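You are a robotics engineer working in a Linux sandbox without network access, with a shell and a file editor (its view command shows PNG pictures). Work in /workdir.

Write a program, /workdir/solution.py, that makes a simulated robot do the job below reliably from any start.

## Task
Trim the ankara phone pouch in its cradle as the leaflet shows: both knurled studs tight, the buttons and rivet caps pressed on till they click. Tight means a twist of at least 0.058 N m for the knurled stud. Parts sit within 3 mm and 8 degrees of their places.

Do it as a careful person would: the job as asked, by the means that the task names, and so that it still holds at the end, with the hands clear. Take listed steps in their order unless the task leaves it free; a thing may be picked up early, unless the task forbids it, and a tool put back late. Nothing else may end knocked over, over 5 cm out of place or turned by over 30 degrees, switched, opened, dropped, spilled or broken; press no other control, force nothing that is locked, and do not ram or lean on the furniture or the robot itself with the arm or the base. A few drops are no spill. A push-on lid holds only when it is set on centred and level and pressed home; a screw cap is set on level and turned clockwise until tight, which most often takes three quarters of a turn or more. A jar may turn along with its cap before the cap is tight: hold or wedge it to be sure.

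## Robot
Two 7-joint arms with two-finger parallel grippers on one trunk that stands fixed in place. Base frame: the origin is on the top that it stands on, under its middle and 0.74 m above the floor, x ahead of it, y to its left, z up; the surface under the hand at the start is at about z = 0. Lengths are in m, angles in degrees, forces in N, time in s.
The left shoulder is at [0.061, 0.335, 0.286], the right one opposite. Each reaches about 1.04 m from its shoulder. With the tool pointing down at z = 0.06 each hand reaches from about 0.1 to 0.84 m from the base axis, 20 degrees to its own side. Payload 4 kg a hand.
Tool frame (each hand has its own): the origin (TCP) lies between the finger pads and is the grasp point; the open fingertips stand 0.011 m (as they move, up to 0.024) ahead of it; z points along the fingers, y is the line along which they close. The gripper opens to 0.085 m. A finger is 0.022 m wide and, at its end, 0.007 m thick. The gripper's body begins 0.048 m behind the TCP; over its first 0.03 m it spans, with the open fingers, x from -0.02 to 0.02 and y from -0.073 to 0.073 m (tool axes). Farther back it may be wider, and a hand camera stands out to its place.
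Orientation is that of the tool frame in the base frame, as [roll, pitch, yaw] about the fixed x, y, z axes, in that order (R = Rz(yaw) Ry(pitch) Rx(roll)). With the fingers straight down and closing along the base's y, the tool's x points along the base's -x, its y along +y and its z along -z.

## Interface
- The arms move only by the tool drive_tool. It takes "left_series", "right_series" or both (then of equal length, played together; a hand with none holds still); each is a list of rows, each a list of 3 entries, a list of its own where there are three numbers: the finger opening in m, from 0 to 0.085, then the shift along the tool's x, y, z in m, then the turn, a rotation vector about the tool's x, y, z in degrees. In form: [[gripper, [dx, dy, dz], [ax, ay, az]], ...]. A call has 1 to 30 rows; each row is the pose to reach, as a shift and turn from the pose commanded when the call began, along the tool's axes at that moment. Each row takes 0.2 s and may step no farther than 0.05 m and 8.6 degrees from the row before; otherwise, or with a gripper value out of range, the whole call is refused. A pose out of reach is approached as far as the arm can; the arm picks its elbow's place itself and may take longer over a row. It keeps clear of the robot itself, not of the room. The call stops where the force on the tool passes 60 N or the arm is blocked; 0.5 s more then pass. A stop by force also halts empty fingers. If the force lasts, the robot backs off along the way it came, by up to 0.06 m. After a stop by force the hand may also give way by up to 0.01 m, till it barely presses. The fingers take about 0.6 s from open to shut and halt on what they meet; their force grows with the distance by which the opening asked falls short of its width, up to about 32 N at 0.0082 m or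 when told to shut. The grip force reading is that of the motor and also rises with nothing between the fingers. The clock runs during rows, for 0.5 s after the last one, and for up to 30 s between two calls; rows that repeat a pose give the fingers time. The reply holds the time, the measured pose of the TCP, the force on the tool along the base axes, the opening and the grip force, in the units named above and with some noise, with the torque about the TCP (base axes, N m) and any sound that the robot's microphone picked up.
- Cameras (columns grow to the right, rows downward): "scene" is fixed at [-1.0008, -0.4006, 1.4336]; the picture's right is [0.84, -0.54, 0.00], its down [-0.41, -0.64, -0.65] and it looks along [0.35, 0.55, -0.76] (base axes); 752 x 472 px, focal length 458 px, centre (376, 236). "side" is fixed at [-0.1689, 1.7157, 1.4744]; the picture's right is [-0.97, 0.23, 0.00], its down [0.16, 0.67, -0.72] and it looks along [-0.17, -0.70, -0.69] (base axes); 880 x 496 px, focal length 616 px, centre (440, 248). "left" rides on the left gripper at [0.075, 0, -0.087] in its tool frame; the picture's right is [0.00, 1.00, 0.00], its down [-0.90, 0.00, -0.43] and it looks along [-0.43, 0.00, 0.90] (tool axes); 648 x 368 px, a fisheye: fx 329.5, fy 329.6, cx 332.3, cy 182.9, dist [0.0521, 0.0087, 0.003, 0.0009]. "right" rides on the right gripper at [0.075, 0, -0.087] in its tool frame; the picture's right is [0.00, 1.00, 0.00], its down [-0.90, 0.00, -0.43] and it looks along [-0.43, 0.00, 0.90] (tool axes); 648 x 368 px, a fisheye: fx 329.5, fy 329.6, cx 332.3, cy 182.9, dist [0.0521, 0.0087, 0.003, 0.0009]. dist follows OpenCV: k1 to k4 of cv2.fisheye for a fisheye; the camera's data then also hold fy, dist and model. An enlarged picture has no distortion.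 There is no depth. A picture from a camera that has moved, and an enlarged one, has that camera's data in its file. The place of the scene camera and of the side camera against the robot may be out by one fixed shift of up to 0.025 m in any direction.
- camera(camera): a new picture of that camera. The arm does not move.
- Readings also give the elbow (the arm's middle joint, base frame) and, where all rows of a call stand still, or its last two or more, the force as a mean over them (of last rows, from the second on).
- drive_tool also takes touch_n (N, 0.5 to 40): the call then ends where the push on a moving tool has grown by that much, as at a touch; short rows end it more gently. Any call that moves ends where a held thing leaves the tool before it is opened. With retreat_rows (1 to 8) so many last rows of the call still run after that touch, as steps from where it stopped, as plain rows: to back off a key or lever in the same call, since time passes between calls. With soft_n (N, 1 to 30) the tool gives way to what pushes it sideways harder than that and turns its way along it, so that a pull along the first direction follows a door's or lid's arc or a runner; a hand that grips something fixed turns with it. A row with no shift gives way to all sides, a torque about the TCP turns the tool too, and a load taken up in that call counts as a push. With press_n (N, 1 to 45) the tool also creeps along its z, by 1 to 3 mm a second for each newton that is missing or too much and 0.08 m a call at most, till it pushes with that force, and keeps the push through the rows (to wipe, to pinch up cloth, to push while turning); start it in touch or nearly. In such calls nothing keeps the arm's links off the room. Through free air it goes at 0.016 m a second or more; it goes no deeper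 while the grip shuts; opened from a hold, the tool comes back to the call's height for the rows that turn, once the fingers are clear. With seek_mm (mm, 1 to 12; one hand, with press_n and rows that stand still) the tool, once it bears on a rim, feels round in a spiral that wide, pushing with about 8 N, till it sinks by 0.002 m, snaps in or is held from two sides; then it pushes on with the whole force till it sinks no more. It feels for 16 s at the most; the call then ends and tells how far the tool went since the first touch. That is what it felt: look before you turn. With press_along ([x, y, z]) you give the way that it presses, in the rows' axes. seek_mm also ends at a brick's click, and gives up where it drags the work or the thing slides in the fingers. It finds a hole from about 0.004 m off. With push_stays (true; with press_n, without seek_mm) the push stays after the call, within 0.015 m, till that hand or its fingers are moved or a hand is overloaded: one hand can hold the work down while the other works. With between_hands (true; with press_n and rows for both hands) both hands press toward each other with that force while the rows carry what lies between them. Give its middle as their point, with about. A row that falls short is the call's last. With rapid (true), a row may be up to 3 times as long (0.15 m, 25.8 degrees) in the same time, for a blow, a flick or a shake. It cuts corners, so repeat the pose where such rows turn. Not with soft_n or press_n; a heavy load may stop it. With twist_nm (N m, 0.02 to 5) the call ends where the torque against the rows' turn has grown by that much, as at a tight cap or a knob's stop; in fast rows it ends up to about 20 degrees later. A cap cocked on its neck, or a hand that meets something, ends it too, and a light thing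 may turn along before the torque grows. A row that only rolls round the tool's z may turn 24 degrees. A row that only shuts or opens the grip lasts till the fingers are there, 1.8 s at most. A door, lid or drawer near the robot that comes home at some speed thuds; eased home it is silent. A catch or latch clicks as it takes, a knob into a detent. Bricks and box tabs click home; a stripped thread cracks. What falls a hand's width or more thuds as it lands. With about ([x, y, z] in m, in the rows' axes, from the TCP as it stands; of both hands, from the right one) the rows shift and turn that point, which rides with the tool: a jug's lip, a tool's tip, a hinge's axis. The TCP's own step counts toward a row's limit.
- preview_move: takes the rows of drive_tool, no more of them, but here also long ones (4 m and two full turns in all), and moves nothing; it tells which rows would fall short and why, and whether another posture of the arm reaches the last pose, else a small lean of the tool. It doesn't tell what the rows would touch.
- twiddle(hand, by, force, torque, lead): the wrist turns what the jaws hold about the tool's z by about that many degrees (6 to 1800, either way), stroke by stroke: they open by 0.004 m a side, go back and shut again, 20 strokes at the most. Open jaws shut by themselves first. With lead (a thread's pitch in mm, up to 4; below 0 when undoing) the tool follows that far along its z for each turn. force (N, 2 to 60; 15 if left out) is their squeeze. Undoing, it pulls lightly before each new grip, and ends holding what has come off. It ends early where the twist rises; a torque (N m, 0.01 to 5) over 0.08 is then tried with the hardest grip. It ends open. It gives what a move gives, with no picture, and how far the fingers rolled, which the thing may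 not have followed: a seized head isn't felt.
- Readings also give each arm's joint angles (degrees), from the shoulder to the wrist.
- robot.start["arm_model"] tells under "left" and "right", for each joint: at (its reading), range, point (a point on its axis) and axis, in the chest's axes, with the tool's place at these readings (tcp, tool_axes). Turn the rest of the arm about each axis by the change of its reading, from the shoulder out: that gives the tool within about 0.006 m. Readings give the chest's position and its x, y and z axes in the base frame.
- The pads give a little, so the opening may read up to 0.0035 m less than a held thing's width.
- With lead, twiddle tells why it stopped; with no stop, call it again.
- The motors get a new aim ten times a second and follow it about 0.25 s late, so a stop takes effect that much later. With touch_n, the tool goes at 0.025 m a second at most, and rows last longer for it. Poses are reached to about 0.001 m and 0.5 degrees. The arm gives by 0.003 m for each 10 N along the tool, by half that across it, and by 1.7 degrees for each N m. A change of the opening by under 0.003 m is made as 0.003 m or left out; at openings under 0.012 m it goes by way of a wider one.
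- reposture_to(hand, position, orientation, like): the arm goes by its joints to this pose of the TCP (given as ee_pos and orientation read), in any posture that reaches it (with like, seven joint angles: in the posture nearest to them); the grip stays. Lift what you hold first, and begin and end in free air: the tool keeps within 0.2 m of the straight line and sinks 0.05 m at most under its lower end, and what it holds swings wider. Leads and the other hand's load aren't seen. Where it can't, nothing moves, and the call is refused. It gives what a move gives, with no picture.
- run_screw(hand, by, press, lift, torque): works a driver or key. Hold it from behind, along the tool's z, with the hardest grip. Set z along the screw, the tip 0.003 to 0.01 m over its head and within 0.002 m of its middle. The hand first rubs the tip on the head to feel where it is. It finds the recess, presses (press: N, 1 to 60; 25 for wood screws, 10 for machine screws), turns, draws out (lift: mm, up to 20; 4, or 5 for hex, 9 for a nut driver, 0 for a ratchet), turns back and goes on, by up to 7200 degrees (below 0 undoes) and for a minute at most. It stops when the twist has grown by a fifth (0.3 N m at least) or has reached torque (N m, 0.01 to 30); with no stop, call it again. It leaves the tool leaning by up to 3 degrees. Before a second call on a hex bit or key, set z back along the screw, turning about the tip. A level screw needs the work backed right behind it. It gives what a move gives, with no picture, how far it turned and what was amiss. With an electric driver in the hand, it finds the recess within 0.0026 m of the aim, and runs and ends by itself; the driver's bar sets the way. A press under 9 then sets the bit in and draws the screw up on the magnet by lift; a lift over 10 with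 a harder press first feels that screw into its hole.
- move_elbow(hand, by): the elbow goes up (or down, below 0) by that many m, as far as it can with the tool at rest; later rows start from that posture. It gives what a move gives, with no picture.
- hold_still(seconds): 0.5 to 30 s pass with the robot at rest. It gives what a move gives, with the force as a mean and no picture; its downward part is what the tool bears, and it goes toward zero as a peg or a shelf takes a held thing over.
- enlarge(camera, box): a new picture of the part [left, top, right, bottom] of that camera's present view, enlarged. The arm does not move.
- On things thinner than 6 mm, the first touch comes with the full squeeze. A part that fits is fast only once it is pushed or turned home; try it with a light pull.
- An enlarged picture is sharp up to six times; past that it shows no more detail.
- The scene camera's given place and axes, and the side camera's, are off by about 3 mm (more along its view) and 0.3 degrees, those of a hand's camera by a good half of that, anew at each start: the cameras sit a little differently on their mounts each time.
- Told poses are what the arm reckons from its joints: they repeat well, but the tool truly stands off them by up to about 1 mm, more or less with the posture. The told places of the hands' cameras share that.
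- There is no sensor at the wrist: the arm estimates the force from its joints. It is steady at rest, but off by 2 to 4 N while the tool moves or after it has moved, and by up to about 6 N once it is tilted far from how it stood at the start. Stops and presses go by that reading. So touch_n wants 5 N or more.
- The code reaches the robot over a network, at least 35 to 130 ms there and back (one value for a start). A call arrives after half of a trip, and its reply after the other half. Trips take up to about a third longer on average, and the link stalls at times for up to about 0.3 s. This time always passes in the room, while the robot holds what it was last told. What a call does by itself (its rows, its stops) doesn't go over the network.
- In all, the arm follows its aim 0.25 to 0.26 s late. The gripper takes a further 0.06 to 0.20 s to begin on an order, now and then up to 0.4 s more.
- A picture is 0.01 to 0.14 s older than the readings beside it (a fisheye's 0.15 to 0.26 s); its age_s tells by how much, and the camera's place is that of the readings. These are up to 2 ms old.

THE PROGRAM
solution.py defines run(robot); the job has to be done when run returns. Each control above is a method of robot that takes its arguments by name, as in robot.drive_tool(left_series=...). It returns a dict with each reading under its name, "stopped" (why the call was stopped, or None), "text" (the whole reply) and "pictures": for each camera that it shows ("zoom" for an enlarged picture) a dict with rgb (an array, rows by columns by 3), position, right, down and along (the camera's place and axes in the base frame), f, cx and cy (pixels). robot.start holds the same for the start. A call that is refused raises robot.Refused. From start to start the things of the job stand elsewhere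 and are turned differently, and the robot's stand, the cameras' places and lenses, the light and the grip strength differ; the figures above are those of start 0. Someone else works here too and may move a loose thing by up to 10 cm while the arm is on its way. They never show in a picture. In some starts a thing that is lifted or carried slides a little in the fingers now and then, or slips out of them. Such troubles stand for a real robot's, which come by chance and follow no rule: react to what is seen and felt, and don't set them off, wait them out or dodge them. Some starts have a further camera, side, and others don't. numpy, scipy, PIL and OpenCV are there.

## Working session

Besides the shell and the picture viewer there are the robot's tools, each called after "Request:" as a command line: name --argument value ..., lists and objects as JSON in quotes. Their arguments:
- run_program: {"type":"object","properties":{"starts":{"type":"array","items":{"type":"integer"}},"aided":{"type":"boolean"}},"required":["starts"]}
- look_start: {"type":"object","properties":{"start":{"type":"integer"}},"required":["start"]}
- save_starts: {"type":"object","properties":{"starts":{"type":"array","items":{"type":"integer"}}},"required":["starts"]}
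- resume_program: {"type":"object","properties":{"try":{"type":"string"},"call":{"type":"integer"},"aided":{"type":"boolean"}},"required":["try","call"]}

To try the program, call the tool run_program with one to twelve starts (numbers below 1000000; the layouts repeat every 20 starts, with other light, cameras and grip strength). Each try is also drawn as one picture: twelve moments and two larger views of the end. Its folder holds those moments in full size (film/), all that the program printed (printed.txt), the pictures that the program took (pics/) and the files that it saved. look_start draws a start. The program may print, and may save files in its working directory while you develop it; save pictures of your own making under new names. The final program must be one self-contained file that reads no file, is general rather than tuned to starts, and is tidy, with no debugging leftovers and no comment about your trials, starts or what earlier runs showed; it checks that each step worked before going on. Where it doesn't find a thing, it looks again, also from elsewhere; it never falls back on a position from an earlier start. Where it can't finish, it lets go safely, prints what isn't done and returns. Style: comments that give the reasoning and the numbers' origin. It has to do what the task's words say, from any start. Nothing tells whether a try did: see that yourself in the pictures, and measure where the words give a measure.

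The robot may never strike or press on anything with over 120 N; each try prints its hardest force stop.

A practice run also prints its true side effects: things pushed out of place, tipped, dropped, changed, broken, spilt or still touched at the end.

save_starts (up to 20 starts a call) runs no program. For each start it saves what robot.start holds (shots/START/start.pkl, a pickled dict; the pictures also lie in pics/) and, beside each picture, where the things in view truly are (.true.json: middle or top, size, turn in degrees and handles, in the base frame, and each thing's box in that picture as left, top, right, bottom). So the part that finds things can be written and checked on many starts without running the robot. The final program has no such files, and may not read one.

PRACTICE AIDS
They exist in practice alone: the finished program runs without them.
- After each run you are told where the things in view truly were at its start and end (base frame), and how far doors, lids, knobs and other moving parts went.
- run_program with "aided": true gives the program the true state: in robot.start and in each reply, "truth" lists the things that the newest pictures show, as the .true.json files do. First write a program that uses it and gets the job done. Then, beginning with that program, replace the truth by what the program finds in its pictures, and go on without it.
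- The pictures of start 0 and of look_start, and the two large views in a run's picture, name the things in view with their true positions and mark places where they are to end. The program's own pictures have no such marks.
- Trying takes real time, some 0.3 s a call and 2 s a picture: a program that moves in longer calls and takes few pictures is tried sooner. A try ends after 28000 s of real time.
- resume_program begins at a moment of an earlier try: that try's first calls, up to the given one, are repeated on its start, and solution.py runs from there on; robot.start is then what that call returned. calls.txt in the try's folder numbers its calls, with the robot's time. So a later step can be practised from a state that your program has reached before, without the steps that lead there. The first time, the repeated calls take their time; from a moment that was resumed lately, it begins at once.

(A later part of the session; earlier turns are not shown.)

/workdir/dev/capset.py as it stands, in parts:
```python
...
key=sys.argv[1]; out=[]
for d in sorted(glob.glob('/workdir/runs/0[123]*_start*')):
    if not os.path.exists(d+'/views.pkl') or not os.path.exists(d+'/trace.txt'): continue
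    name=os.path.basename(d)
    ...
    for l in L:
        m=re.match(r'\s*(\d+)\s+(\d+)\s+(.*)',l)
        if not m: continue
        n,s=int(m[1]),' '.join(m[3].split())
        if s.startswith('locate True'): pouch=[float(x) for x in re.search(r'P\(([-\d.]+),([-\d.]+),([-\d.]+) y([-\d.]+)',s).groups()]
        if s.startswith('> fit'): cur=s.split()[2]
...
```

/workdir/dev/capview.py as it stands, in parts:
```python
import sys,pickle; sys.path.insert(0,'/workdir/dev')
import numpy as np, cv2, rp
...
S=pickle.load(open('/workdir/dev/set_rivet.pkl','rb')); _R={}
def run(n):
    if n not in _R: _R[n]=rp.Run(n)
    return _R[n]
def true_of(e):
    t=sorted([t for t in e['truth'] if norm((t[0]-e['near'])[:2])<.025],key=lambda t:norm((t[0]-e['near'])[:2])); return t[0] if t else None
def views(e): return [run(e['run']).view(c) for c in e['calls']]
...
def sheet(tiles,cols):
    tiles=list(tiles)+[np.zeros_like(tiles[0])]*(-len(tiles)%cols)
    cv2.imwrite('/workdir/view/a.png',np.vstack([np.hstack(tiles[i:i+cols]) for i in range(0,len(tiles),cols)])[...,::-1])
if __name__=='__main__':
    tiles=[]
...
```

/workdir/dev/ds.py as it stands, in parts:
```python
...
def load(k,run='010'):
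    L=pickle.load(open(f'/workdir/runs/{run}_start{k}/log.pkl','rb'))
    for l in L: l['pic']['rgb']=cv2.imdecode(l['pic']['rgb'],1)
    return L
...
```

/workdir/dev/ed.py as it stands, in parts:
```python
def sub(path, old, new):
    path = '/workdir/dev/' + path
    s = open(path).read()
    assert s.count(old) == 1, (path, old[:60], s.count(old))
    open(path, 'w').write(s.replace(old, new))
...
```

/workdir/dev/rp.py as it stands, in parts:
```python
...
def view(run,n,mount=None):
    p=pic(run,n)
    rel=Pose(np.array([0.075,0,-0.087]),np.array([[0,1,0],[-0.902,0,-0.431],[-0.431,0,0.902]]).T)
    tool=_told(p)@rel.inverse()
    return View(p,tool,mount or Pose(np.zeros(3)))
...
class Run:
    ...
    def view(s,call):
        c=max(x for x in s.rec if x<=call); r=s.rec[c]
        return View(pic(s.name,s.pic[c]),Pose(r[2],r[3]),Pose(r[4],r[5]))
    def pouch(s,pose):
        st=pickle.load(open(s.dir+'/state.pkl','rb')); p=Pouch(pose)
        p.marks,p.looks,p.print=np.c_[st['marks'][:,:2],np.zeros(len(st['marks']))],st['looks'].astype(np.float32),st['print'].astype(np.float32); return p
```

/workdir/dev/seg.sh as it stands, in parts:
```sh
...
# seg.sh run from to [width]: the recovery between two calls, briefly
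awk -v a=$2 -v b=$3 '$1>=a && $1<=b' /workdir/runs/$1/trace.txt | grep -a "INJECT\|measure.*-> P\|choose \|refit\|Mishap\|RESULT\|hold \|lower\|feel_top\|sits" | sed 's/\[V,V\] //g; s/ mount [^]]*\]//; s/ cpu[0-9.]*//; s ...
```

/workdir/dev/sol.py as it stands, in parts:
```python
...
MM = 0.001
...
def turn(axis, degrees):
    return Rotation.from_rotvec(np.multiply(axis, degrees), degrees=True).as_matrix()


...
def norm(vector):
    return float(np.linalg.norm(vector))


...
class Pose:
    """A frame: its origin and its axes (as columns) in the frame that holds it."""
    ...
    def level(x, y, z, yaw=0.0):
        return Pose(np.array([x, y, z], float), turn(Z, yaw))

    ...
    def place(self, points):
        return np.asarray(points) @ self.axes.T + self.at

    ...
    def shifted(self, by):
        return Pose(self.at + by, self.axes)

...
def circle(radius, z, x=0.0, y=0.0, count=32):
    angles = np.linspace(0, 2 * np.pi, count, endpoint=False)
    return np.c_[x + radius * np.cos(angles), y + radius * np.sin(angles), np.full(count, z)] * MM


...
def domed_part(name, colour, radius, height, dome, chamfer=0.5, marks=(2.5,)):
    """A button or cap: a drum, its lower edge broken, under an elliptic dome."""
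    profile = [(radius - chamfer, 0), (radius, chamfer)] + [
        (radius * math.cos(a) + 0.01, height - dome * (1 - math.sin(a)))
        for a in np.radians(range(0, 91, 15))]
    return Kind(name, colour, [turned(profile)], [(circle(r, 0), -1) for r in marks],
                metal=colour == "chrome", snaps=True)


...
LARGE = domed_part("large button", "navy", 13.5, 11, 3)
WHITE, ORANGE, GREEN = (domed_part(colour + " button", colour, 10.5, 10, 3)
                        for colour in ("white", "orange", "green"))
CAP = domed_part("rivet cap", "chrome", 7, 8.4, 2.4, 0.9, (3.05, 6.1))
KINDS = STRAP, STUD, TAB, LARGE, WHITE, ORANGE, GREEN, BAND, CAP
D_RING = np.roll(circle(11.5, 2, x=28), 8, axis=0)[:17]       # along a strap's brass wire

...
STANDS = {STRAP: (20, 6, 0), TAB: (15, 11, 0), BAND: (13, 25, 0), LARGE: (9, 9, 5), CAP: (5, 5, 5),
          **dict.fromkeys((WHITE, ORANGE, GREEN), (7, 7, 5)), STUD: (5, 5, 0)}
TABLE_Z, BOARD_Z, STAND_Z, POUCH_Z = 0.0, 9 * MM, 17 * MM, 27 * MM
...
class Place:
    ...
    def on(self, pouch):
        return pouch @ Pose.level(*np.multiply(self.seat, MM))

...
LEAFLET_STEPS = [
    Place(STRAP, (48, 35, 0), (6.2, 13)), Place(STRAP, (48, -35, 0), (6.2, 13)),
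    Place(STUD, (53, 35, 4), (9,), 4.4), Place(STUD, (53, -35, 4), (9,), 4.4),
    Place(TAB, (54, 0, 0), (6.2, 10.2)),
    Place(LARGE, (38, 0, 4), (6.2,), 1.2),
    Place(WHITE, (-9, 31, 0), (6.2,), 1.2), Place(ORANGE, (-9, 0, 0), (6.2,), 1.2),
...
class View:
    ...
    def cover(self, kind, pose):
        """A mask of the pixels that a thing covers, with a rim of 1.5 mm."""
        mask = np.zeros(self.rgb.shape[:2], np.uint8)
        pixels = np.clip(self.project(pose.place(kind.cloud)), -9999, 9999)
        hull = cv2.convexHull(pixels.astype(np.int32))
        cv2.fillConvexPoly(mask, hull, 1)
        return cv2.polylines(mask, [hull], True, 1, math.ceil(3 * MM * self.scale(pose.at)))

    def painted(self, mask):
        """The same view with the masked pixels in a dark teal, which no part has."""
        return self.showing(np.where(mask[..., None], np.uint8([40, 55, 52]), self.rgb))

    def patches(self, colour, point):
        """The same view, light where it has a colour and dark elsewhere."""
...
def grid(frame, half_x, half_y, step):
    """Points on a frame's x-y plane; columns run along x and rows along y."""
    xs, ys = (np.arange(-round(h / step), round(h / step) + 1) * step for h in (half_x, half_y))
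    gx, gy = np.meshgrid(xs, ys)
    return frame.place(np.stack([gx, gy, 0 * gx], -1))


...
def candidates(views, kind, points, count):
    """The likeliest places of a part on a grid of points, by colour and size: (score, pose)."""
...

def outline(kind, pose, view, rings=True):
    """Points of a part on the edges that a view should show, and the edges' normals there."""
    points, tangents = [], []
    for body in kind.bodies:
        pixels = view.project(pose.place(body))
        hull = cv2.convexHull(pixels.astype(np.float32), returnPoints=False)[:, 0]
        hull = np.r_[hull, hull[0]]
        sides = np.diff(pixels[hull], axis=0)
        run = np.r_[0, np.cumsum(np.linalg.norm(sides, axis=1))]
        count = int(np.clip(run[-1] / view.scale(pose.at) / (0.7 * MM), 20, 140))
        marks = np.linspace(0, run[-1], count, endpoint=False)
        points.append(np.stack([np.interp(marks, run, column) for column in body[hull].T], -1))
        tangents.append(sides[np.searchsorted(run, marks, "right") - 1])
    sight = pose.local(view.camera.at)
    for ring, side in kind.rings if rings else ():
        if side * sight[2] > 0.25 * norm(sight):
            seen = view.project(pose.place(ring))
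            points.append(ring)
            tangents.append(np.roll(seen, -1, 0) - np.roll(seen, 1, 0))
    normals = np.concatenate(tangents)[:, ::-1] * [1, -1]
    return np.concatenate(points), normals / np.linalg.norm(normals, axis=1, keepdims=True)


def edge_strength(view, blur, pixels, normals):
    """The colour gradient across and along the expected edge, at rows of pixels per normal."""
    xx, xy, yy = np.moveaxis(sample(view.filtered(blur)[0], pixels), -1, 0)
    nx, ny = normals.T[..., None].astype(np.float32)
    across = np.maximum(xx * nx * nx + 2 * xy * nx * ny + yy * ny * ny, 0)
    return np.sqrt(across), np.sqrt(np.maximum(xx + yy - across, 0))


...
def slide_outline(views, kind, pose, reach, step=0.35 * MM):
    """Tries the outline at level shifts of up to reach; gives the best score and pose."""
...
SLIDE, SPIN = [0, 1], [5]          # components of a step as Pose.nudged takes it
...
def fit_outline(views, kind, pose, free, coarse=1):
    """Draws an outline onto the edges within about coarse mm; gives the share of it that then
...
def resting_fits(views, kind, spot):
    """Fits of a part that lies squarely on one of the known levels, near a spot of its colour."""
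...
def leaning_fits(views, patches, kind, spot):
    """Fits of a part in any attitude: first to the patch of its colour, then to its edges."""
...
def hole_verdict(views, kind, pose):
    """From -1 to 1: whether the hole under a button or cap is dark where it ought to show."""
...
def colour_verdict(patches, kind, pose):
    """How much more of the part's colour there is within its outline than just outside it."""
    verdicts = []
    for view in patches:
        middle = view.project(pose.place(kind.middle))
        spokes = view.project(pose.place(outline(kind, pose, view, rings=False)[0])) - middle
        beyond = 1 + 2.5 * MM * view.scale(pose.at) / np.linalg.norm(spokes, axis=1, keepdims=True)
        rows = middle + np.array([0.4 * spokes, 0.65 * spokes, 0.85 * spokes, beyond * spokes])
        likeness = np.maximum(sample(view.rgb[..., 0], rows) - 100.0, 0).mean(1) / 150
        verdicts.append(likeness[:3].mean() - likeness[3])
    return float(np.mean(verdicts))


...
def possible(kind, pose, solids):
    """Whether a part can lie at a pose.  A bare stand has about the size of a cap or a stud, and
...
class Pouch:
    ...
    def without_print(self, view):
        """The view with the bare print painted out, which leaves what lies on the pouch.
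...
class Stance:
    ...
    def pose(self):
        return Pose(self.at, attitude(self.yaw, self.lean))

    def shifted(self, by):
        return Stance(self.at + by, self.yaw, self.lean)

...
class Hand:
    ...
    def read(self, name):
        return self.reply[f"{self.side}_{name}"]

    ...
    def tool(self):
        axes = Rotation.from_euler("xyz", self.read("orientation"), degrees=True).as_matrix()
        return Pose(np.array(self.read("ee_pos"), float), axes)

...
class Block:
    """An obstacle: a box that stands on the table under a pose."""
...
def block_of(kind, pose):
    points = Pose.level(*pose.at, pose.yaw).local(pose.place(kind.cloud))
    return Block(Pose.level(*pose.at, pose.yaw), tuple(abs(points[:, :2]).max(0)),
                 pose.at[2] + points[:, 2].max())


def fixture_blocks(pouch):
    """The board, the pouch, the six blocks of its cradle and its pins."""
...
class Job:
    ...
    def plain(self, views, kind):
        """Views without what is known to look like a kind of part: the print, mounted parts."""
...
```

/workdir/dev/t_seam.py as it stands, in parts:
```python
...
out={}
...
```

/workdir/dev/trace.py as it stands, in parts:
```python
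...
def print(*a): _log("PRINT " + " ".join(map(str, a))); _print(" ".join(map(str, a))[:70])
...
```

View /workdir/view/a.png

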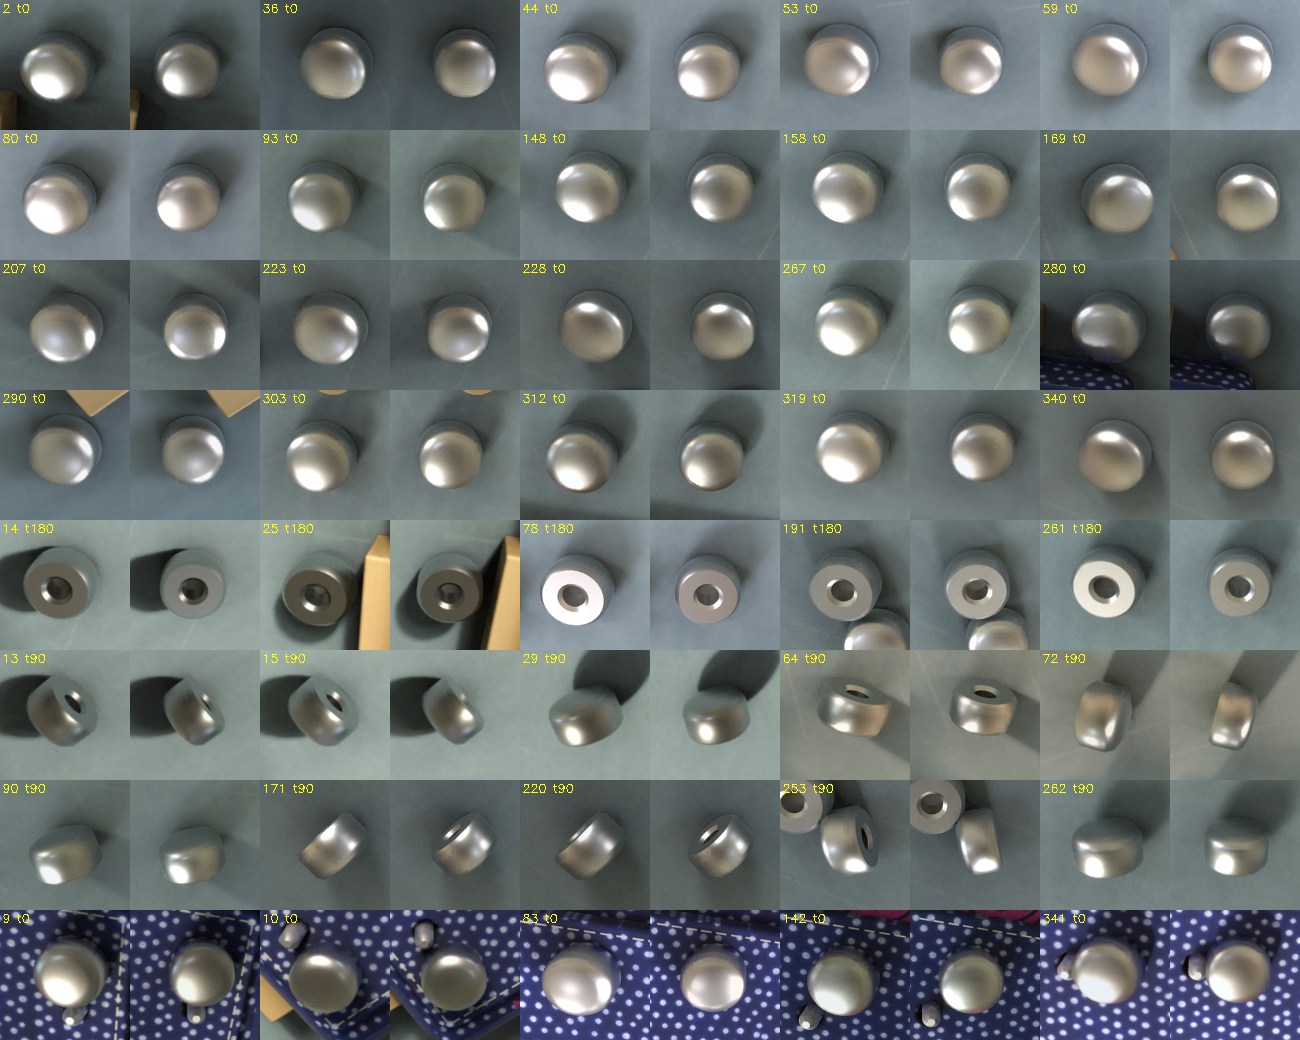

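```bash
cd /workdir && python3 - <<'E'
import sys
sys.path.insert(0,'/workdir/dev')
from ed import sub
sub('src/25_find.py', '''def outline(kind, pose, view, rings=True):
    """Points of a part on the edges that a view should show, and the edges' normals there."""
    points, tangents = [], []
    for body in kind.bodies:
''', '''def skyline(kind, pose, view):
    """Where a chrome part mirrors the horizon.  Its steep sides mirror the ground and hardly stand
    out from it, so this is the clearer edge."""
    sight = view.camera.at - pose.at
    normals = (HORIZON + sight / norm(sight)) @ pose.axes
    return kind.cloud[(kind.cloud @ normals.T).argmax(0)]


def outline(kind, pose, view, details=True):
    """Points of a part on the edges that a view should show, and the edges' normals there."""
    points, tangents = [], []
    for body in kind.bodies + ([skyline(kind, pose, view)] if details and kind is CAP else []):
''')
sub('src/25_find.py', "kind.rings if rings else ()", "kind.rings if details else ()")
sub('src/25_find.py', "view, rings=False)", "view, details=False)")
sub('src/10_parts.py', "for a in np.radians(range(0, 91, 15))]", "for a in np.radians([0, 5, 10, 15, 20, 25, 30, 45, 60, 75, 90])]")
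sub('src/10_parts.py', "D_RING = ", "HORIZON = circle(1000, 0, count=48)                           # level unit vectors\nD_RING = ")
E
bash dev/build.sh; cat dev/src_v14/*.py > dev/sol14.py
cat > dev/t_capfit.py <<'E'
"""All fits, with their features, for the cap inspections; usage: out.pkl stride"""
import sys,pickle; sys.path.insert(0,'/workdir/dev')
import cv2; cv2.setNumThreads(1)
from capview import *
import sol, multiprocessing as mp
AT=[(.362,-.021,-90),(.362,-.116,-90),None,None,(.287,-.041,-90),(.287,-.115,0),(.272,.305,0),(.272,.415,0),(.272,.36,0),(.377,.34,-90),(.352,.415,0),(.407,.415,0)]
def scene(e):
    x,y,z,yaw=e['pouch']; pouch=Pose.level(x/1e3,y/1e3,.027,yaw); n=11 if e['step']=='rivet-34' else 10
    dx,dy=round((x-302.5)/50)*.05,round((y-150)/50)*.05; t=true_of(e)
    b=fixture_blocks(pouch)+[block_of(p.kind,p.on(pouch)) for p in LEAFLET_STEPS[:n]]
    for p,a in zip(LEAFLET_STEPS,AT):
        if a and not (t and abs(t[0][2]-.021)<.002 and math.hypot(a[0]+dx-t[0][0],a[1]+dy-t[0][1])<.01):
            hx,hy,peg=np.multiply(STANDS[p.kind],MM); q=Pose.level(a[0]+dx,a[1]+dy,0,a[2]); b+=[Block(q,(hx,hy),STAND_Z),Block(q,(.002,.002),STAND_Z+peg)]
    vs=views(e); plain=vs
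    for p in LEAFLET_STEPS[:n]:
        if p.kind in (WHITE,CAP): plain=[v.painted(v.cover(p.kind,p.on(pouch))) for v in plain]
    return vs,plain,b
def work(i):
    e=S[i]; vs,plain,so=scene(e); near=e['near']; kind=CAP
    spots=[s for _,s in candidates(plain[-1:],kind,grid(Pose(near),.06,.06,MM),3) if norm(s.at-near)<.04]
    spots=sorted(spots,key=lambda s:norm(s.at-near))+[Pose(near)]; patches=[v.patches(kind.colour,near) for v in plain]; out=[]
    for s in spots:
        fits=[(1,sh,p) for sh,p in resting_fits(vs,kind,s)]+[(0,sh,p) for sh,p in leaning_fits(vs,patches,kind,s)]
        out.append([(r,sh,colour_verdict(patches,kind,p),hole_verdict(vs,kind,p),p.at,p.axes) for r,sh,p in fits if sh>.25 and possible(kind,p,so)])
        if true_of(e) and any(f[1]>.65 for f in out[-1]): break
    return i,out
if __name__=='__main__':
    pos=[i for i,e in enumerate(S) if true_of(e)]; neg=[i for i,e in enumerate(S) if not true_of(e)]
    a,b=map(int,sys.argv[2:4])
    with mp.Pool(2) as P: r=dict(P.map(work,pos[::a]+neg[::b],4))
    pickle.dump(r,open(sys.argv[1],'wb'))
E
cat > dev/t_capsel.py <<'E'
import sys,pickle,collections; sys.path.insert(0,'/workdir/dev')
from capview import *
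F=pickle.load(open(sys.argv[1],'rb'))
def right(e,p):
    t=true_of(e); m=p.place(CAP.middle)
    return t is not None and norm((m-t[0])[:2])<.0045 and abs(m[2]-t[0][2])<.004 and abs(p.tilt-t[2])<25
rows=collections.defaultdict(list)
for i,spots in F.items():
    e=S[i]; t=true_of(e); fits=[(r,sh,c,h,Pose(a,x)) for s in spots for r,sh,c,h,a,x in s if c>.05]
    if t is None:
        rows['neg'].append((max([f[1] for f in fits],default=0),i)); continue
    good=[f for f in fits if right(e,f[4])]; bad=[f for f in fits if not right(e,f[4]) and norm((f[4].at-t[0])[:2])<.012]
    merit=lambda f:f[1]+.3*f[2]+.2*f[3]+f[0]*(.25-.08*(abs(f[4].tilt-90)<45))
    g=max(good,key=merit,default=None); b=max(bad,key=merit,default=None)
    rows[(round(t[0][2]*1e3),round(t[2]/15)*15)].append((i,g[1] if g else 0,(merit(g) if g else 0)-(merit(b) if b else 0),b[4].tilt if b else -1))
for k,v in sorted(rows.items(),key=str):
    if k=='neg': print('neg',len(v),' '.join('%.2f(%d)'%x for x in sorted(v)[::-1][:12])); continue
    print(k,len(v),'share pct',np.round(np.percentile([x[1] for x in v],[0,10,25,50]),2),'margin pct',np.round(np.percentile([x[2] for x in v],[0,10,25,50]),2),'BAD',' '.join('%d:s%.2f m%.2f t%.0f'%x for x in v if x[2]<.02))
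E
export OMP_NUM_THREADS=1 OPENBLAS_NUM_THREADS=1; time python3 dev/t_capfit.py dev/f_sky.pkl 2 6; python3 dev/t_capsel.py dev/f_sky.pkl
```

```text
neg 34 0.47(281) 0.42(1) 0.37(92) 0.37(248) 0.36(213) 0.36(43) 0.35(234) 0.35(175) 0.33(324) 0.32(113) 0.32(311) 0.31(138)
(13, 0) 30 share pct [0.  0.  0.  0.6] margin pct [-0.72 -0.66 -0.58  0.25] BAD 36:s0.00 m-0.51 t90 57:s0.00 m-0.65 t0 93:s0.00 m-0.65 t90 96:s0.00 m-0.65 t0 154:s0.00 m-0.70 t90 158:s0.00 m-0.67 t0 162:s0.27 m-0.07 t0 203:s0.00 m-0.59 t90 212:s0.00 m-0.56 t0 221:s0.00 m-0.72 t0 226:s0.28 m-0.05 t180 334:s0.00 m-0.66 t90
(13, 180) 13 share pct [0.   0.   0.   0.69] margin pct [-0.69 -0.64 -0.62  0.29] BAD 34:s0.00 m-0.61 t90 168:s0.00 m-0.62 t90 191:s0.00 m-0.64 t0 224:s0.00 m-0.63 t0 238:s0.00 m-0.69 t0
(16, 90) 7 share pct [0.52 0.54 0.57 0.59] margin pct [0.01 0.03 0.06 0.08] BAD 253:s0.57 m0.01 t0
(21, 0) 17 share pct [0.6  0.62 0.66 0.68] margin pct [0.21 0.23 0.28 0.33] BAD 
(35, 0) 4 share pct [0.66 0.67 0.68 0.7 ] margin pct [0.29 0.29 0.3  0.31] BAD 
(35, 180) 1 share pct [0.67 0.67 0.67 0.67] margin pct [0.3 0.3 0.3 0.3] BAD 
real	6m8.143s
user	11m45.626s
sys	0m15.520s
```

```bash
cd /workdir; cat > dev/t_capdbg.py <<'E'
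import sys,pickle; sys.path.insert(0,'/workdir/dev')
from capview import *
F=pickle.load(open(sys.argv[1],'rb'))
def right(e,p):
    t=true_of(e); m=p.place(CAP.middle)
    return t is not None and norm((m-t[0])[:2])<.0045 and abs(m[2]-t[0][2])<.004 and abs(p.tilt-t[2])<25
out=[]
for i,spots in F.items():
    e=S[i]
    if not true_of(e): continue
    fits=[(r,sh,c,h,Pose(a,x)) for s in spots for r,sh,c,h,a,x in s]
    g=max([f for f in fits if right(e,f[4])],key=lambda f:f[1],default=None)
    out.append('%d t%d:%s'%(i,true_of(e)[2],g and 's%.2f c%.2f'%g[1:3]))
print(' | '.join(out))
print('neg',' | '.join('%d s%.2f c%.2f'%(i,*max([f[1:3] for s in sp for f in s],default=(0,0))) for i,sp in F.items() if not true_of(S[i]) and max([f[1] for s in sp for f in s],default=0)>.36))
E
python3 dev/t_capdbg.py dev/f_sky.pkl
```

```text
0 t0:s0.69 c0.14 | 3 t0:s0.72 c0.17 | 6 t0:s0.59 c0.09 | 9 t0:s0.66 c0.88 | 12 t180:s0.69 c0.74 | 14 t180:s0.70 c0.40 | 16 t180:s0.69 c0.40 | 18 t180:s0.69 c0.41 | 23 t180:s0.77 c0.35 | 26 t0:s0.71 c0.38 | 29 t87:s0.62 c0.22 | 31 t0:s0.71 c0.14 | 34 t180:s0.75 c0.02 | 36 t0:s0.80 c0.00 | 39 t0:s0.66 c0.14 | 42 t0:s0.67 c0.22 | 46 t0:s0.68 c0.06 | 49 t0:s0.61 c0.10 | 53 t0:s0.71 c0.05 | 57 t0:s0.62 c0.01 | 60 t0:s0.71 c0.53 | 64 t90:s0.63 c0.23 | 69 t0:s0.79 c0.41 | 71 t180:s0.73 c0.26 | 73 t0:s0.69 c0.17 | 77 t0:s0.62 c0.25 | 79 t85:s0.58 c0.25 | 82 t0:s0.77 c0.11 | 84 t0:s0.68 c0.19 | 87 t0:s0.61 c0.26 | 90 t90:s0.59 c0.19 | 93 t0:s0.67 c0.05 | 96 t0:s0.58 c0.05 | 139 t0:s0.83 c0.29 | 142 t0:s0.73 c0.82 | 146 t0:s0.74 c0.16 | 154 t0:s0.70 c0.04 | 158 t0:s0.63 c0.02 | 160 t85:s0.62 c0.19 | 162 t0:s0.60 c0.01 | 168 t180:s0.74 c0.01 | 170 t180:s0.74 c0.06 | 172 t0:s0.83 c0.05 | 191 t180:s0.74 c0.03 | 203 t0:s0.75 c0.01 | 206 t85:s0.53 c0.04 | 212 t0:s0.62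 c0.00 | 219 t180:s0.74 c0.06 | 221 t0:s0.86 c0.04 | 224 t180:s0.62 c0.02 | 226 t0:s0.74 c0.01 | 238 t180:s0.73 c0.01 | 253 t90:s0.57 c0.06 | 257 t0:s0.70 c0.22 | 261 t180:s0.67 c0.15 | 263 t0:s0.74 c0.09 | 267 t0:s0.65 c0.09 | 271 t0:s0.69 c0.26 | 275 t0:s0.64 c0.20 | 280 t0:s0.83 c0.16 | 289 t0:s0.52 c0.13 | 298 t0:s0.76 c0.16 | 300 t0:s0.78 c0.72 | 303 t0:s0.60 c0.08 | 307 t0:s0.73 c0.13 | 310 t0:s0.66 c0.12 | 314 t0:s0.83 c0.27 | 317 t0:s0.63 c0.07 | 320 t0:s0.82 c0.25 | 326 t0:s0.67 c0.24 | 334 t0:s0.76 c0.04 | 341 t0:s0.68 c0.76
neg 1 s0.42 c0.28 | 22 s0.44 c-0.17 | 92 s0.37 c0.17 | 113 s0.37 c-0.06 | 132 s0.46 c-0.05 | 150 s0.43 c-0.03 | 175 s0.38 c-0.12 | 188 s0.37 c-0.47 | 195 s0.41 c-0.07 | 213 s0.36 c0.13 | 227 s0.37 c-0.02 | 248 s0.37 c0.35 | 281 s0.47 c0.14
```

```bash
cd /workdir; sed -i 's/ if c>.05\]/ if c>-.1]/' dev/t_capsel.py; echo SKY; python3 dev/t_capsel.py dev/f_sky.pkl; mkdir -p dev/alt && sed 's/ + (\[skyline(kind, pose, view)\] if details and kind is CAP else \[\])//' dev/sol.py > dev/alt/sol.py && cp dev/sol.py dev/sol_keep.py && cp dev/alt/sol.py dev/sol.py && export OMP_NUM_THREADS=1 OPENBLAS_NUM_THREADS=1 && python3 dev/t_capfit.py dev/f_old.pkl 2 6; cp dev/sol_keep.py dev/sol.py; echo OLD; python3 dev/t_capsel.py dev/f_old.pkl
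```

```text
SKY
neg 34 0.47(281) 0.46(132) 0.43(150) 0.42(1) 0.41(195) 0.38(22) 0.38(175) 0.37(92) 0.37(248) 0.37(227) 0.37(113) 0.36(213)
(13, 0) 30 share pct [0.52 0.6  0.62 0.69] margin pct [0.04 0.19 0.25 0.31] BAD 
(13, 180) 13 share pct [0.62 0.68 0.69 0.73] margin pct [0.19 0.21 0.26 0.29] BAD 
(16, 90) 7 share pct [0.52 0.54 0.57 0.59] margin pct [0.01 0.03 0.06 0.08] BAD 253:s0.57 m0.01 t0
(21, 0) 17 share pct [0.6  0.62 0.66 0.68] margin pct [0.21 0.23 0.28 0.33] BAD 
(35, 0) 4 share pct [0.66 0.67 0.68 0.7 ] margin pct [0.29 0.29 0.3  0.31] BAD 
(35, 180) 1 share pct [0.67 0.67 0.67 0.67] margin pct [0.3 0.3 0.3 0.3] BAD 
OLD
neg 34 0.55(281) 0.49(22) 0.48(1) 0.47(92) 0.46(150) 0.45(324) 0.43(195) 0.43(248) 0.43(234) 0.42(175) 0.42(132) 0.41(182)
(13, 0) 30 share pct [0.59 0.63 0.69 0.73] margin pct [0.04 0.17 0.21 0.28] BAD 
(13, 180) 13 share pct [0.64 0.75 0.77 0.81] margin pct [0.14 0.19 0.22 0.26] BAD 
(16, 90) 7 share pct [0.61 0.63 0.65 0.71] margin pct [0.1  0.1  0.12 0.17] BAD 
(21, 0) 17 share pct [0.56 0.63 0.7  0.72] margin pct [0.11 0.16 0.25 0.29] BAD 
(35, 0) 4 share pct [0.49 0.57 0.68 0.76] margin pct [-0.04  0.05  0.19  0.27] BAD 341:s0.49 m-0.04 t90
(35, 180) 1 share pct [0.8 0.8 0.8 0.8] margin pct [0.33 0.33 0.33 0.33] BAD 
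```

```bash
cd /workdir && cat > dev/t_capsits.py <<'E'
import sys,re,glob,os; sys.path.insert(0,'/workdir/dev')
import cv2; cv2.setNumThreads(1)
from capview import *
import sol, multiprocessing as mp
sky=sol.skyline
def both(f):
    r=[]
    for on in (0,1):
        sol.outline.__defaults__=(True,); sol.skyline=sky if on else None
        sol.outline=O[on]; r.append(f())
    return r
src=open('/workdir/dev/alt/sol.py').read(); ns={}; exec(src[src.index('def outline'):src.index('def edge_strength')],sol.__dict__,ns); O=[ns['outline'],sol.outline]
def work(d):
    name=os.path.basename(d); L=open(d+'/trace.txt',errors='ignore').read().splitlines(); out=[]
    if not any('TRUE' in l for l in L): return out
    R=rp.Run(name); pouch=None; ingrip=False
    for l in L:
        m=re.match(r'\s*(\d+)\s+(\d+)\s+(.*)',l)
        if not m: continue
        n,s=int(m[1]),' '.join(m[3].split())
        if s.startswith('locate True'): x,y,z,yaw=[float(x) for x in re.search(r'P\(([-\d.]+),([-\d.]+),([-\d.]+) y([-\d.]+)',s).groups()]; pouch=Pose.level(x/1e3,y/1e3,z/1e3,yaw)
        if s.startswith('> grip'): ingrip=True
        if s.startswith('> set_down'): ingrip=False
        if 'rivet' not in s or 'TRUE' not in s: continue
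        T=[(np.array(eval(x))/1e3,float(t)) for x,t in re.findall(r'(\[\d+, -?\d+, -?\d+\]) y[-\d.]+ t(\d+)',s.split('TRUE')[-1])]
        if s.startswith('sits'):
            place=LEAFLET_STEPS[10 if 'rivet34' in s else 11]; t=place.on(pouch).shifted(2*MM*Z); v=R.view(n)
            on=any(norm((c-t.at)[:2])<.003 and tl<10 and c[2]>.033 for c,tl in T)
            def f():
                sh,p=sol.fit_outline([v],CAP,sol.slide_outline([v],CAP,t,3*MM)[1],SLIDE); return sh,norm(p.at-t.at)*1e3
            out.append(('sits',on,name,n,both(f)))
        elif s.startswith('refit'):
            g=re.search(r'P\(([-\d.]+),([-\d.]+),([-\d.]+) y([-\d.]+) t([-\d.]+)\) ([\d.]+)',s); x,y,z,yaw,tl,reach=map(float,g.groups())
            if tl>1: continue
            t=Pose.level(x/1e3,y/1e3,z/1e3); v=R.view(n); tr=min(T,key=lambda c:norm((c[0]-t.at)[:2]))
            if norm((tr[0]-t.at)[:2])>.005 or tr[1]>10: continue
            def f():
                sh,p=sol.fit_outline([v],CAP,sol.slide_outline([v],CAP,t,reach)[1],SLIDE); return sh,*((p.at-tr[0])[:2]@turn(Z,math.degrees(math.atan2(*v.tool.axes[1::-1,0])))[:2,:2]*1e3)
            out.append((('pre' if reach>.004 else 'held' if ingrip else 'over')+('' if not ingrip else '%d'%round(z)),True,name,n,both(f)))
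    return out
if __name__=='__main__':
    ds=[d for d in sorted(glob.glob('/workdir/runs/0[123]*_start*')) if os.path.exists(d+'/views.pkl') and int(os.path.basename(d)[:3])>=18]
    with mp.Pool(2) as P: rows=sum(P.map(work,ds),[])
    for k in sorted({r[:2] for r in rows}):
        A=np.array([r[4] for r in rows if r[:2]==k])
        if len(A)<3: continue
        for on in (0,1):
            a=A[:,on]
            if k[0]=='sits': print(k,len(a),'sky' if on else 'old','share',np.round(np.percentile(a[:,0],[0,10,50,90,100]),2),'pass',np.sum((a[:,0]>.48)&(a[:,1]<2.7)))
            else: print(k[0],len(a),'sky' if on else 'old','share',np.round(np.percentile(a[:,0],[0,10,50]),2),'err mean',np.round(a[:,1:].mean(0),2),'sd',np.round(a[:,1:].std(0),2),'max',np.round(abs(a[:,1:]).max(0),1))
E
export OMP_NUM_THREADS=1 OPENBLAS_NUM_THREADS=1; time python3 dev/t_capsits.py
```

```text
held17 48 old share [0.65 0.71 0.78] err mean [ 0.15 -0.18] sd [0.87 0.64] max [1.9 1.5]
held17 48 sky share [0.56 0.62 0.67] err mean [ 0.13 -0.17] sd [0.87 0.67] max [1.9 1.5]
held31 3 old share [0.63 0.64 0.68] err mean [ 0.39 -0.24] sd [0.49 0.29] max [1.1 0.5]
held31 3 sky share [0.62 0.63 0.66] err mean [ 0.36 -0.24] sd [0.44 0.29] max [1.  0.5]
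held9 37 old share [0.62 0.66 0.75] err mean [ 0.08 -0.08] sd [0.73 0.69] max [2.  1.8]
held9 37 sky share [0.59 0.61 0.69] err mean [ 0.06 -0.08] sd [0.71 0.68] max [2.  1.8]
pre17 50 old share [0.4  0.68 0.73] err mean [ 0.19 -0.1 ] sd [0.85 0.66] max [2.1 1.9]
pre17 50 sky share [0.38 0.69 0.73] err mean [ 0.22 -0.12] sd [0.84 0.67] max [2.2 1.9]
pre31 3 old share [0.82 0.82 0.82] err mean [ 0.26 -0.28] sd [0.37 0.03] max [0.7 0.3]
pre31 3 sky share [0.75 0.77 0.84] err mean [ 0.24 -0.28] sd [0.35 0.03] max [0.7 0.3]
pre9 43 old share [0.65 0.7  0.82] err mean [ 0.06 -0.14] sd [0.74 0.82] max [2.9 2.7]
pre9 43 sky share [0.67 0.73 0.79] err mean [ 0.03 -0.15] sd [0.74 0.82] max [2.7 2.7]
('sits', False) 83 old share [0.15 0.24 0.31 0.37 0.43] pass 0
('sits', False) 83 sky share [0.18 0.24 0.3  0.35 0.42] pass 0
('sits', True) 41 old share [0.55 0.63 0.78 0.85 0.9 ] pass 38
('sits', True) 41 sky share [0.68 0.7  0.77 0.81 0.86] pass 41
real	0m21.912s
user	0m26.719s
sys	0m2.773s
```

```bash
cd /workdir; sed -i 's/pos\[::a\]+neg\[::b\]/pos[int(sys.argv[4])::a]+neg[int(sys.argv[4])::b]/' dev/t_capfit.py; mkdir -p /tmp/cf && cp dev/sol.py /tmp/cf/; (export OMP_NUM_THREADS=1 OPENBLAS_NUM_THREADS=1; nohup python3 dev/t_capfit.py dev/f_sky2.pkl 2 2 1 > /tmp/cf/log 2>&1 &) ; sleep 3; show(){ awk -v a=$2 -v b=$3 '$1>=a && $1<=b' runs/$1/trace.txt | grep -a "INJECT\|measure\|choose \|PRINT\|hold " | sed 's/\[V,V\] //g; s/ mount [^]]*\]//; s/ cpu[0-9.]*//; s/ q=.*//; s/  */ /g; s/ W \[.*//; s/choose plans[0-9]* -> //; s/ S([^)]*) a/ a/' | grep -av "measure.*None" | cut -c1-170; echo; }; show 034_start37 130 420; show 034_start52 466 800 
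```

```text
 130 168 INJECT knurled at S(369.6,117.0,90.0 y-135 l0)
 176 221 measure knurled [338.5, 146.9, 37.2] -> [0.06968,P(374.2,108.6,9.0 y0.0 t0.0)] TRUE [373, 109, 15] y43.0 t0 [494, 134, 6] y81.0 t0
 177 221 Plan(0.0 left S(374.2,108.6,35.5 y-210 l0) a0)
 179 230 PRINT Mishap: the knurled stud is no longer where it was
 225 288 measure knurled [337.3, 49.3, 11.0] -> [0.4332,P(335.9,50.6,9.0 y0.0 t0.0)] TRUE [335, 51, 15] y43.0 t0 [494, 134, 6] y81.0 t0
 226 288 Plan(0.0 left S(335.9,50.6,35.5 y-165 l0) a0)
 236 305 hold L -> None at [335.9, 50.4, 9.0] gap 14.0 F 24
 239 308 !! set_down Trouble: the left arm stopped: stopped in row 6 (left hand): the held thing left the tool; the commanded pose is now the measured one
 239 308 !! fit Trouble: the left arm stopped: stopped in row 6 (left hand): the held thing left the tool; the commanded pose is now the measured one
 239 308 PRINT Mishap: the left arm stopped: stopped in row 6 (left hand): the held thing left the tool; the commanded pose is now the measured one
 290 366 measure knurled [343.6, 88.3, 11.0] -> [0.1983,P(340.2,88.9,12.0 y97.9 t50.4)] TRUE [341, 93, 16] y37.0 t49 [494, 134, 6] y81.0 t0
 292 374 Plan(60.1 right S(342.2,94.5,37.6 y-110 l-20) a-6 BENCH)
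 298 382 PRINT Mishap: the fingers met something beside the knurled stud
 349 443 measure knurled [343.4, 91.4, 11.0] -> [0.04896,P(337.5,97.8,16.2 y-44.2 t90.0)] TRUE [341, 93, 16] y37.0 t49 [494, 134, 6] y81.0 t0
 351 454 Plan(52.8 right S(348.7,86.9,36.2 y-224 l-10) a6 BENCH)
 357 464 hold R -> None at [336.1, 97.2, 16.3] gap 16.4 F 38
 370 494 measure knurled [415.9, 135.5, 17.2] -> [0.5508,P(420.6,140.4,16.3 y-134.6 t90.0)] TRUE [416, 137, 16] y134.0 t90 [494, 134, 6] y81.0 t0
 371 494 Plan(25.7 left S(413.8,133.6,36.4 y-315 l-10) a0 BENCH)
 380 508 hold L -> None at [420.7, 140.4, 16.3] gap 14.0 F 24
 391 527 measure knurled [414.3, 263.2, 21.5] -> [0.4491,P(415.8,265.7,9.0 y0.0 t0.0)] TRUE [415, 266, 15] y-163.0 t0 [494, 134, 6] y81.0 t0
 393 536 Plan(0.0 right S(415.8,265.7,35.5 y-135 l0) a0)
 400 547 hold R -> None at [415.1, 265.8, 9.0] gap 14.0 F 24
 403 552 hold R -> None at [339.2, 147.0, 44.7] gap 14.0 F 24
 411 558 hold R -> None at [338.8, 148.1, 39.8] gap 14.0 F 24
 412 560 hold R -> None at [338.9, 148.1, 39.8] gap 14.0 F 24
 413 561 hold R -> None at [338.5, 147.5, 44.3] gap 14.0 F 23

 466 591 INJECT large at S(299.9,89.8,90.0 y-165 l0)
 531 663 PRINT Mishap: no loose large button is to be seen
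 568 707 PRINT Mishap: the large button does not feel to be on its pin
 627 772 PRINT Mishap: no loose large button is to be seen
 671 824 measure large [302.1, 112.0, 36.7] -> [0.1124,P(299.9,89.1,31.0 y0.0 t0.0)] TRUE [300, 87, 38] y-93.0 t5
 672 824 Plan(5.2 left S(299.9,89.1,56.1 y-225 l0) a0)
 677 836 hold L -> None at [299.6, 87.9, 31.0] gap 26.8 F 15
 680 839 INJECT large at S(299.8,100.8,90.0 y-218 l0)
 745 909 PRINT Mishap: no loose large button is to be seen
 784 958 measure large [301.5, 111.7, 36.9] -> [-0.1527,P(303.9,99.2,31.0 y0.0 t0.0)] TRUE [303, 97, 39] y-89.0 t10
 797 970 Plan(4.0 left S(301.1,102.0,56.1 y-225 l0) a-4)
```

```bash
cd /workdir && python3 - <<'E'
import re,glob,collections,numpy as np
D=collections.defaultdict(list)
for f in sorted(glob.glob('runs/0[23]*/trace.txt')):
    k=None
    for l in open(f,errors='ignore'):
        s=' '.join(l.split())
        m=re.search(r'> grip Plan\(.*\) (\w+) P\(.* t([\d.]+)\)',s)
        if m: k=(m[1],float(m[2])); first=True
        m=re.search(r'hold [LR] -> None .* gap ([\d.]+)',s)
        if m and k and first: D[k[0]].append((float(m[1]),round(k[1]),f[5:16],s.split()[0])); first=False
for k,w in (('knurled',14.5),('large',27),('white',21),('orange',21),('green',21),('rivet',14)):
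    v=D[k]; g=np.array([x[0] for x in v]); print(k,len(v),np.round(np.percentile(g,[0,5,50,95]),1),'odd:',[x for x in v if x[0]>w+.9 or x[0]<w-2.5][:12])
E
```

```text
knurled 101 [13.9 13.9 14.4 14.8] odd: [(16.4, 90, '034_start37', '357')]
large 76 [25.8 25.9 26.4 26.9] odd: []
white 64 [19.6 20.  20.8 20.9] odd: []
orange 55 [19.1 20.  20.5 20.8] odd: []
green 60 [20.  20.  20.5 20.9] odd: []
rivet 139 [12.4 13.1 13.6 14.1] odd: [(16.7, 90, '034_start52', '1732')]
```

```bash
cd /workdir && awk '$1>=495 && $1<=672' runs/034_start52/trace.txt | grep -a "measure\|loose large\|sits\|feel_top" | sed 's/\[V,V\] //g; s/ cpu[0-9.]*//; s/  */ /g' | cut -c1-150; awk '$1>=705 && $1<=790' runs/034_start52/trace.txt | grep -a "measure\|loose large\|sits\|feel_top" | sed 's/\[V,V\] //g; s/ cpu[0-9.]*//; s/  */ /g' | cut -c1-150; cat dev/src/30_pouch.py | sed -n '/def without_print/,$p'
```

```text
 500 620 loose large (304,97) (337,238) (265,240) TRUE [300, 87, 38] y-93.0 t5
 505 635 sits R large0 -> False TRUE [300, 87, 38] y-93.0 t5 q=0.41
 512 644 measure large [302.1, 111.7, 37.1] -> None TRUE [300, 87, 38] y-93.0 t5
 518 649 measure large [304.5, 97.3, 21.0] -> None TRUE [300, 87, 38] y-93.0 t5
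 524 654 measure large [337.5, 238.3, 21.0] -> None TRUE [300, 87, 38] y-93.0 t5 q=0.27,0.24
 531 663 measure large [265.5, 239.8, 21.0] -> None TRUE [300, 87, 38] y-93.0 t5
 531 663 !! fit Trouble: no loose large button is to be seen
 531 663 PRINT Mishap: no loose large button is to be seen
 558 686 loose large (303,96) (301,66) (343,237) TRUE [300, 87, 38] y-93.0 t5
 563 700 sits R large0 -> True TRUE [300, 87, 38] y-93.0 t5 q=0.49
 568 707 feel_top R large0 -> -2.806 TRUE [300, 87, 38] y-93.0 t5
 597 733 loose large (303,96) (337,239) (267,240) TRUE [300, 87, 38] y-93.0 t5
 602 746 sits R large0 -> False TRUE [300, 87, 38] y-93.0 t5
 609 756 measure large [302.2, 112.1, 36.8] -> None TRUE [300, 87, 38] y-93.0 t5
 615 761 measure large [303.0, 96.0, 21.0] -> None TRUE [300, 87, 38] y-93.0 t5
 621 765 measure large [337.5, 238.5, 21.0] -> None TRUE [300, 87, 38] y-93.0 t5 q=0.14,0.11
 627 772 measure large [267.0, 240.0, 21.0] -> None TRUE [300, 87, 38] y-93.0 t5
 627 772 !! fit Trouble: no loose large button is to be seen
 627 772 PRINT Mishap: no loose large button is to be seen
 659 798 loose large (304,98) (337,236) (264,237) TRUE [300, 87, 38] y-93.0 t5
 664 812 sits R large0 -> False TRUE [300, 87, 38] y-93.0 t5
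 671 824 measure large [302.1, 112.0, 36.7] -> [0.1124,P(299.9,89.1,31.0 y0.0 t0.0)] TRUE [300, 87, 38] y-93.0 t5 q=0.31,0.27
 714 867 loose large (309,108) (339,235) (267,240) TRUE [303, 97, 39] y-89.0 t10
 719 882 sits R large0 -> False TRUE [303, 97, 39] y-89.0 t10 q=0.38
 726 891 measure large [301.9, 111.8, 37.1] -> None TRUE [303, 97, 39] y-89.0 t10
 732 895 measure large [308.5, 107.7, 21.0] -> None TRUE [303, 97, 39] y-89.0 t10
 738 900 measure large [338.5, 235.2, 21.0] -> None TRUE [303, 97, 39] y-89.0 t10 q=0.30,0.29
 745 909 measure large [266.5, 239.7, 21.0] -> None TRUE [303, 97, 39] y-89.0 t10
 745 909 !! fit Trouble: no loose large button is to be seen
 745 909 PRINT Mishap: no loose large button is to be seen
 772 932 loose large (306,109) (303,79) (346,238) TRUE [303, 97, 39] y-89.0 t10
 777 946 sits R large0 -> False TRUE [303, 97, 39] y-89.0 t10 q=0.43
 784 958 measure large [301.5, 111.7, 36.9] -> [-0.1527,P(303.9,99.2,31.0 y0.0 t0.0)] TRUE [303, 97, 39] y-89.0 t10 q=0.54,0.44
 790 965 measure large [302.7, 79.0, 21.0] -> None TRUE [303, 97, 39] y-89.0 t10
    def without_print(self, view):
        """The view with the bare print painted out, which leaves what lies on the pouch.

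        The band and the large button are of the same cloth as the pouch's stripe.  A view too
        coarse to recognise the print loses the whole top.
        """
        twin = copy.copy(self)
        if not twin.locate(view):
            return view.painted(view.cover(CLOTH, self.pose))
        seen, known = (cv2.GaussianBlur(image, (0, 0), 2.5)
                       for image in (self.pattern(view, twin.pose)[0], self.print))
        both, a, b = (cv2.GaussianBlur(product, (0, 0), 1.6 * MM / self.STEP)
                      for product in (seen * known, seen ** 2, known ** 2))
        bare = cv2.morphologyEx((both > 0.6 * np.sqrt(a * b)).astype(np.uint8), cv2.MORPH_OPEN,
                                np.ones((15, 15)))
        pixels = view.project(grid(twin.pose, *self.HALF, self.STEP)[bare > 0]).round().astype(int)
        mask = np.zeros(view.rgb.shape[:2], np.uint8)
        mask[tuple(pixels[view.inside(pixels)].T[::-1])] = 1
        return view.painted(cv2.dilate(mask, np.ones((5, 5))))

    def locate(self, view, reach=8 * MM):
        """Updates the pose from a close picture; tells whether the print was recognised."""
        if not len(self.marks):
            return False
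        marks, looks = self.features(view, self.pose)
        pairs, tree = [], cKDTree(self.marks[:, :2])
        for mark, look, near in zip(marks, looks, tree.query_ball_point(marks[:, :2], reach)):
            unlike = np.linalg.norm(self.looks[near] - look, axis=1)
            if near and unlike.min() < 200:
                pairs.append((self.marks[near[unlike.argmin()]], mark))
        if len(pairs) < 40:
            return False
        known, seen = np.array(pairs).transpose(1, 0, 2)
        seen = self.raised(view, seen, known[:, 2])
        motion, agree = cv2.estimateAffinePartial2D(known[:, :2] / MM, seen[:, :2] / MM,
                                                    ransacReprojThreshold=0.25)
        # A few marks in a cluster would give the turn and the scale badly: it takes as much as
        # 40 of them that lie 15 mm from their middle.
        known = known[agree[:, 0] > 0]
        if len(known) < 40 or norm(known - known.mean(0)) < math.sqrt(40) * 15 * MM:
            return False
        # A print that looks too large lies nearer the camera: the scale gives the height.
        scale, yaw = np.hypot(*motion[:, 0]), math.degrees(math.atan2(motion[1, 0], motion[0, 0]))
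        middle = self.pose.place([*motion[:, 2] * MM, 0.0])
        at = view.camera.at + (middle - view.camera.at) / scale
        if abs(at[2] - POUCH_Z) > 4 * MM:
            return False
        self.pose = Pose.level(*at, self.pose.yaw + yaw)
        return True
```

```bash
cd /workdir && cat > dev/t_large.py <<'E'
import sys; sys.path.insert(0,'/workdir/dev')
from capview import *
R=run('034_start52'); tiles=[]
for n in (512,518,671,726):
    cs=[c for c in sorted(R.rec) if c<=n][-3:-1]; vs=[R.view(c) for c in cs]
    p=R.pouch(Pose.level(.3022,.1499,.027,-90)); plain=[p.without_print(v) for v in vs]
    for v,w in zip(vs,plain):
        tiles.append(np.vstack([cv2.resize(x.rgb,(162,162),interpolation=cv2.INTER_AREA) for x in (v,w,w.patches('navy',np.array([.3,.1,.03])))]))
    print(n,cs,[(round(s,2),np.round(q.at*1e3)) for s,q in candidates(plain[-1:],LARGE,grid(Pose(np.array([.302,.1,.037])),.06,.06,MM),3)])
sheet(tiles,8)
E
python3 dev/t_large.py
```

```text
512 [509, 511] []
518 [515, 517] []
671 [668, 670] [(0.66, array([299.,  91.,  37.])), (0.4, array([329., 119.,  37.]))]
726 [723, 725] []
```

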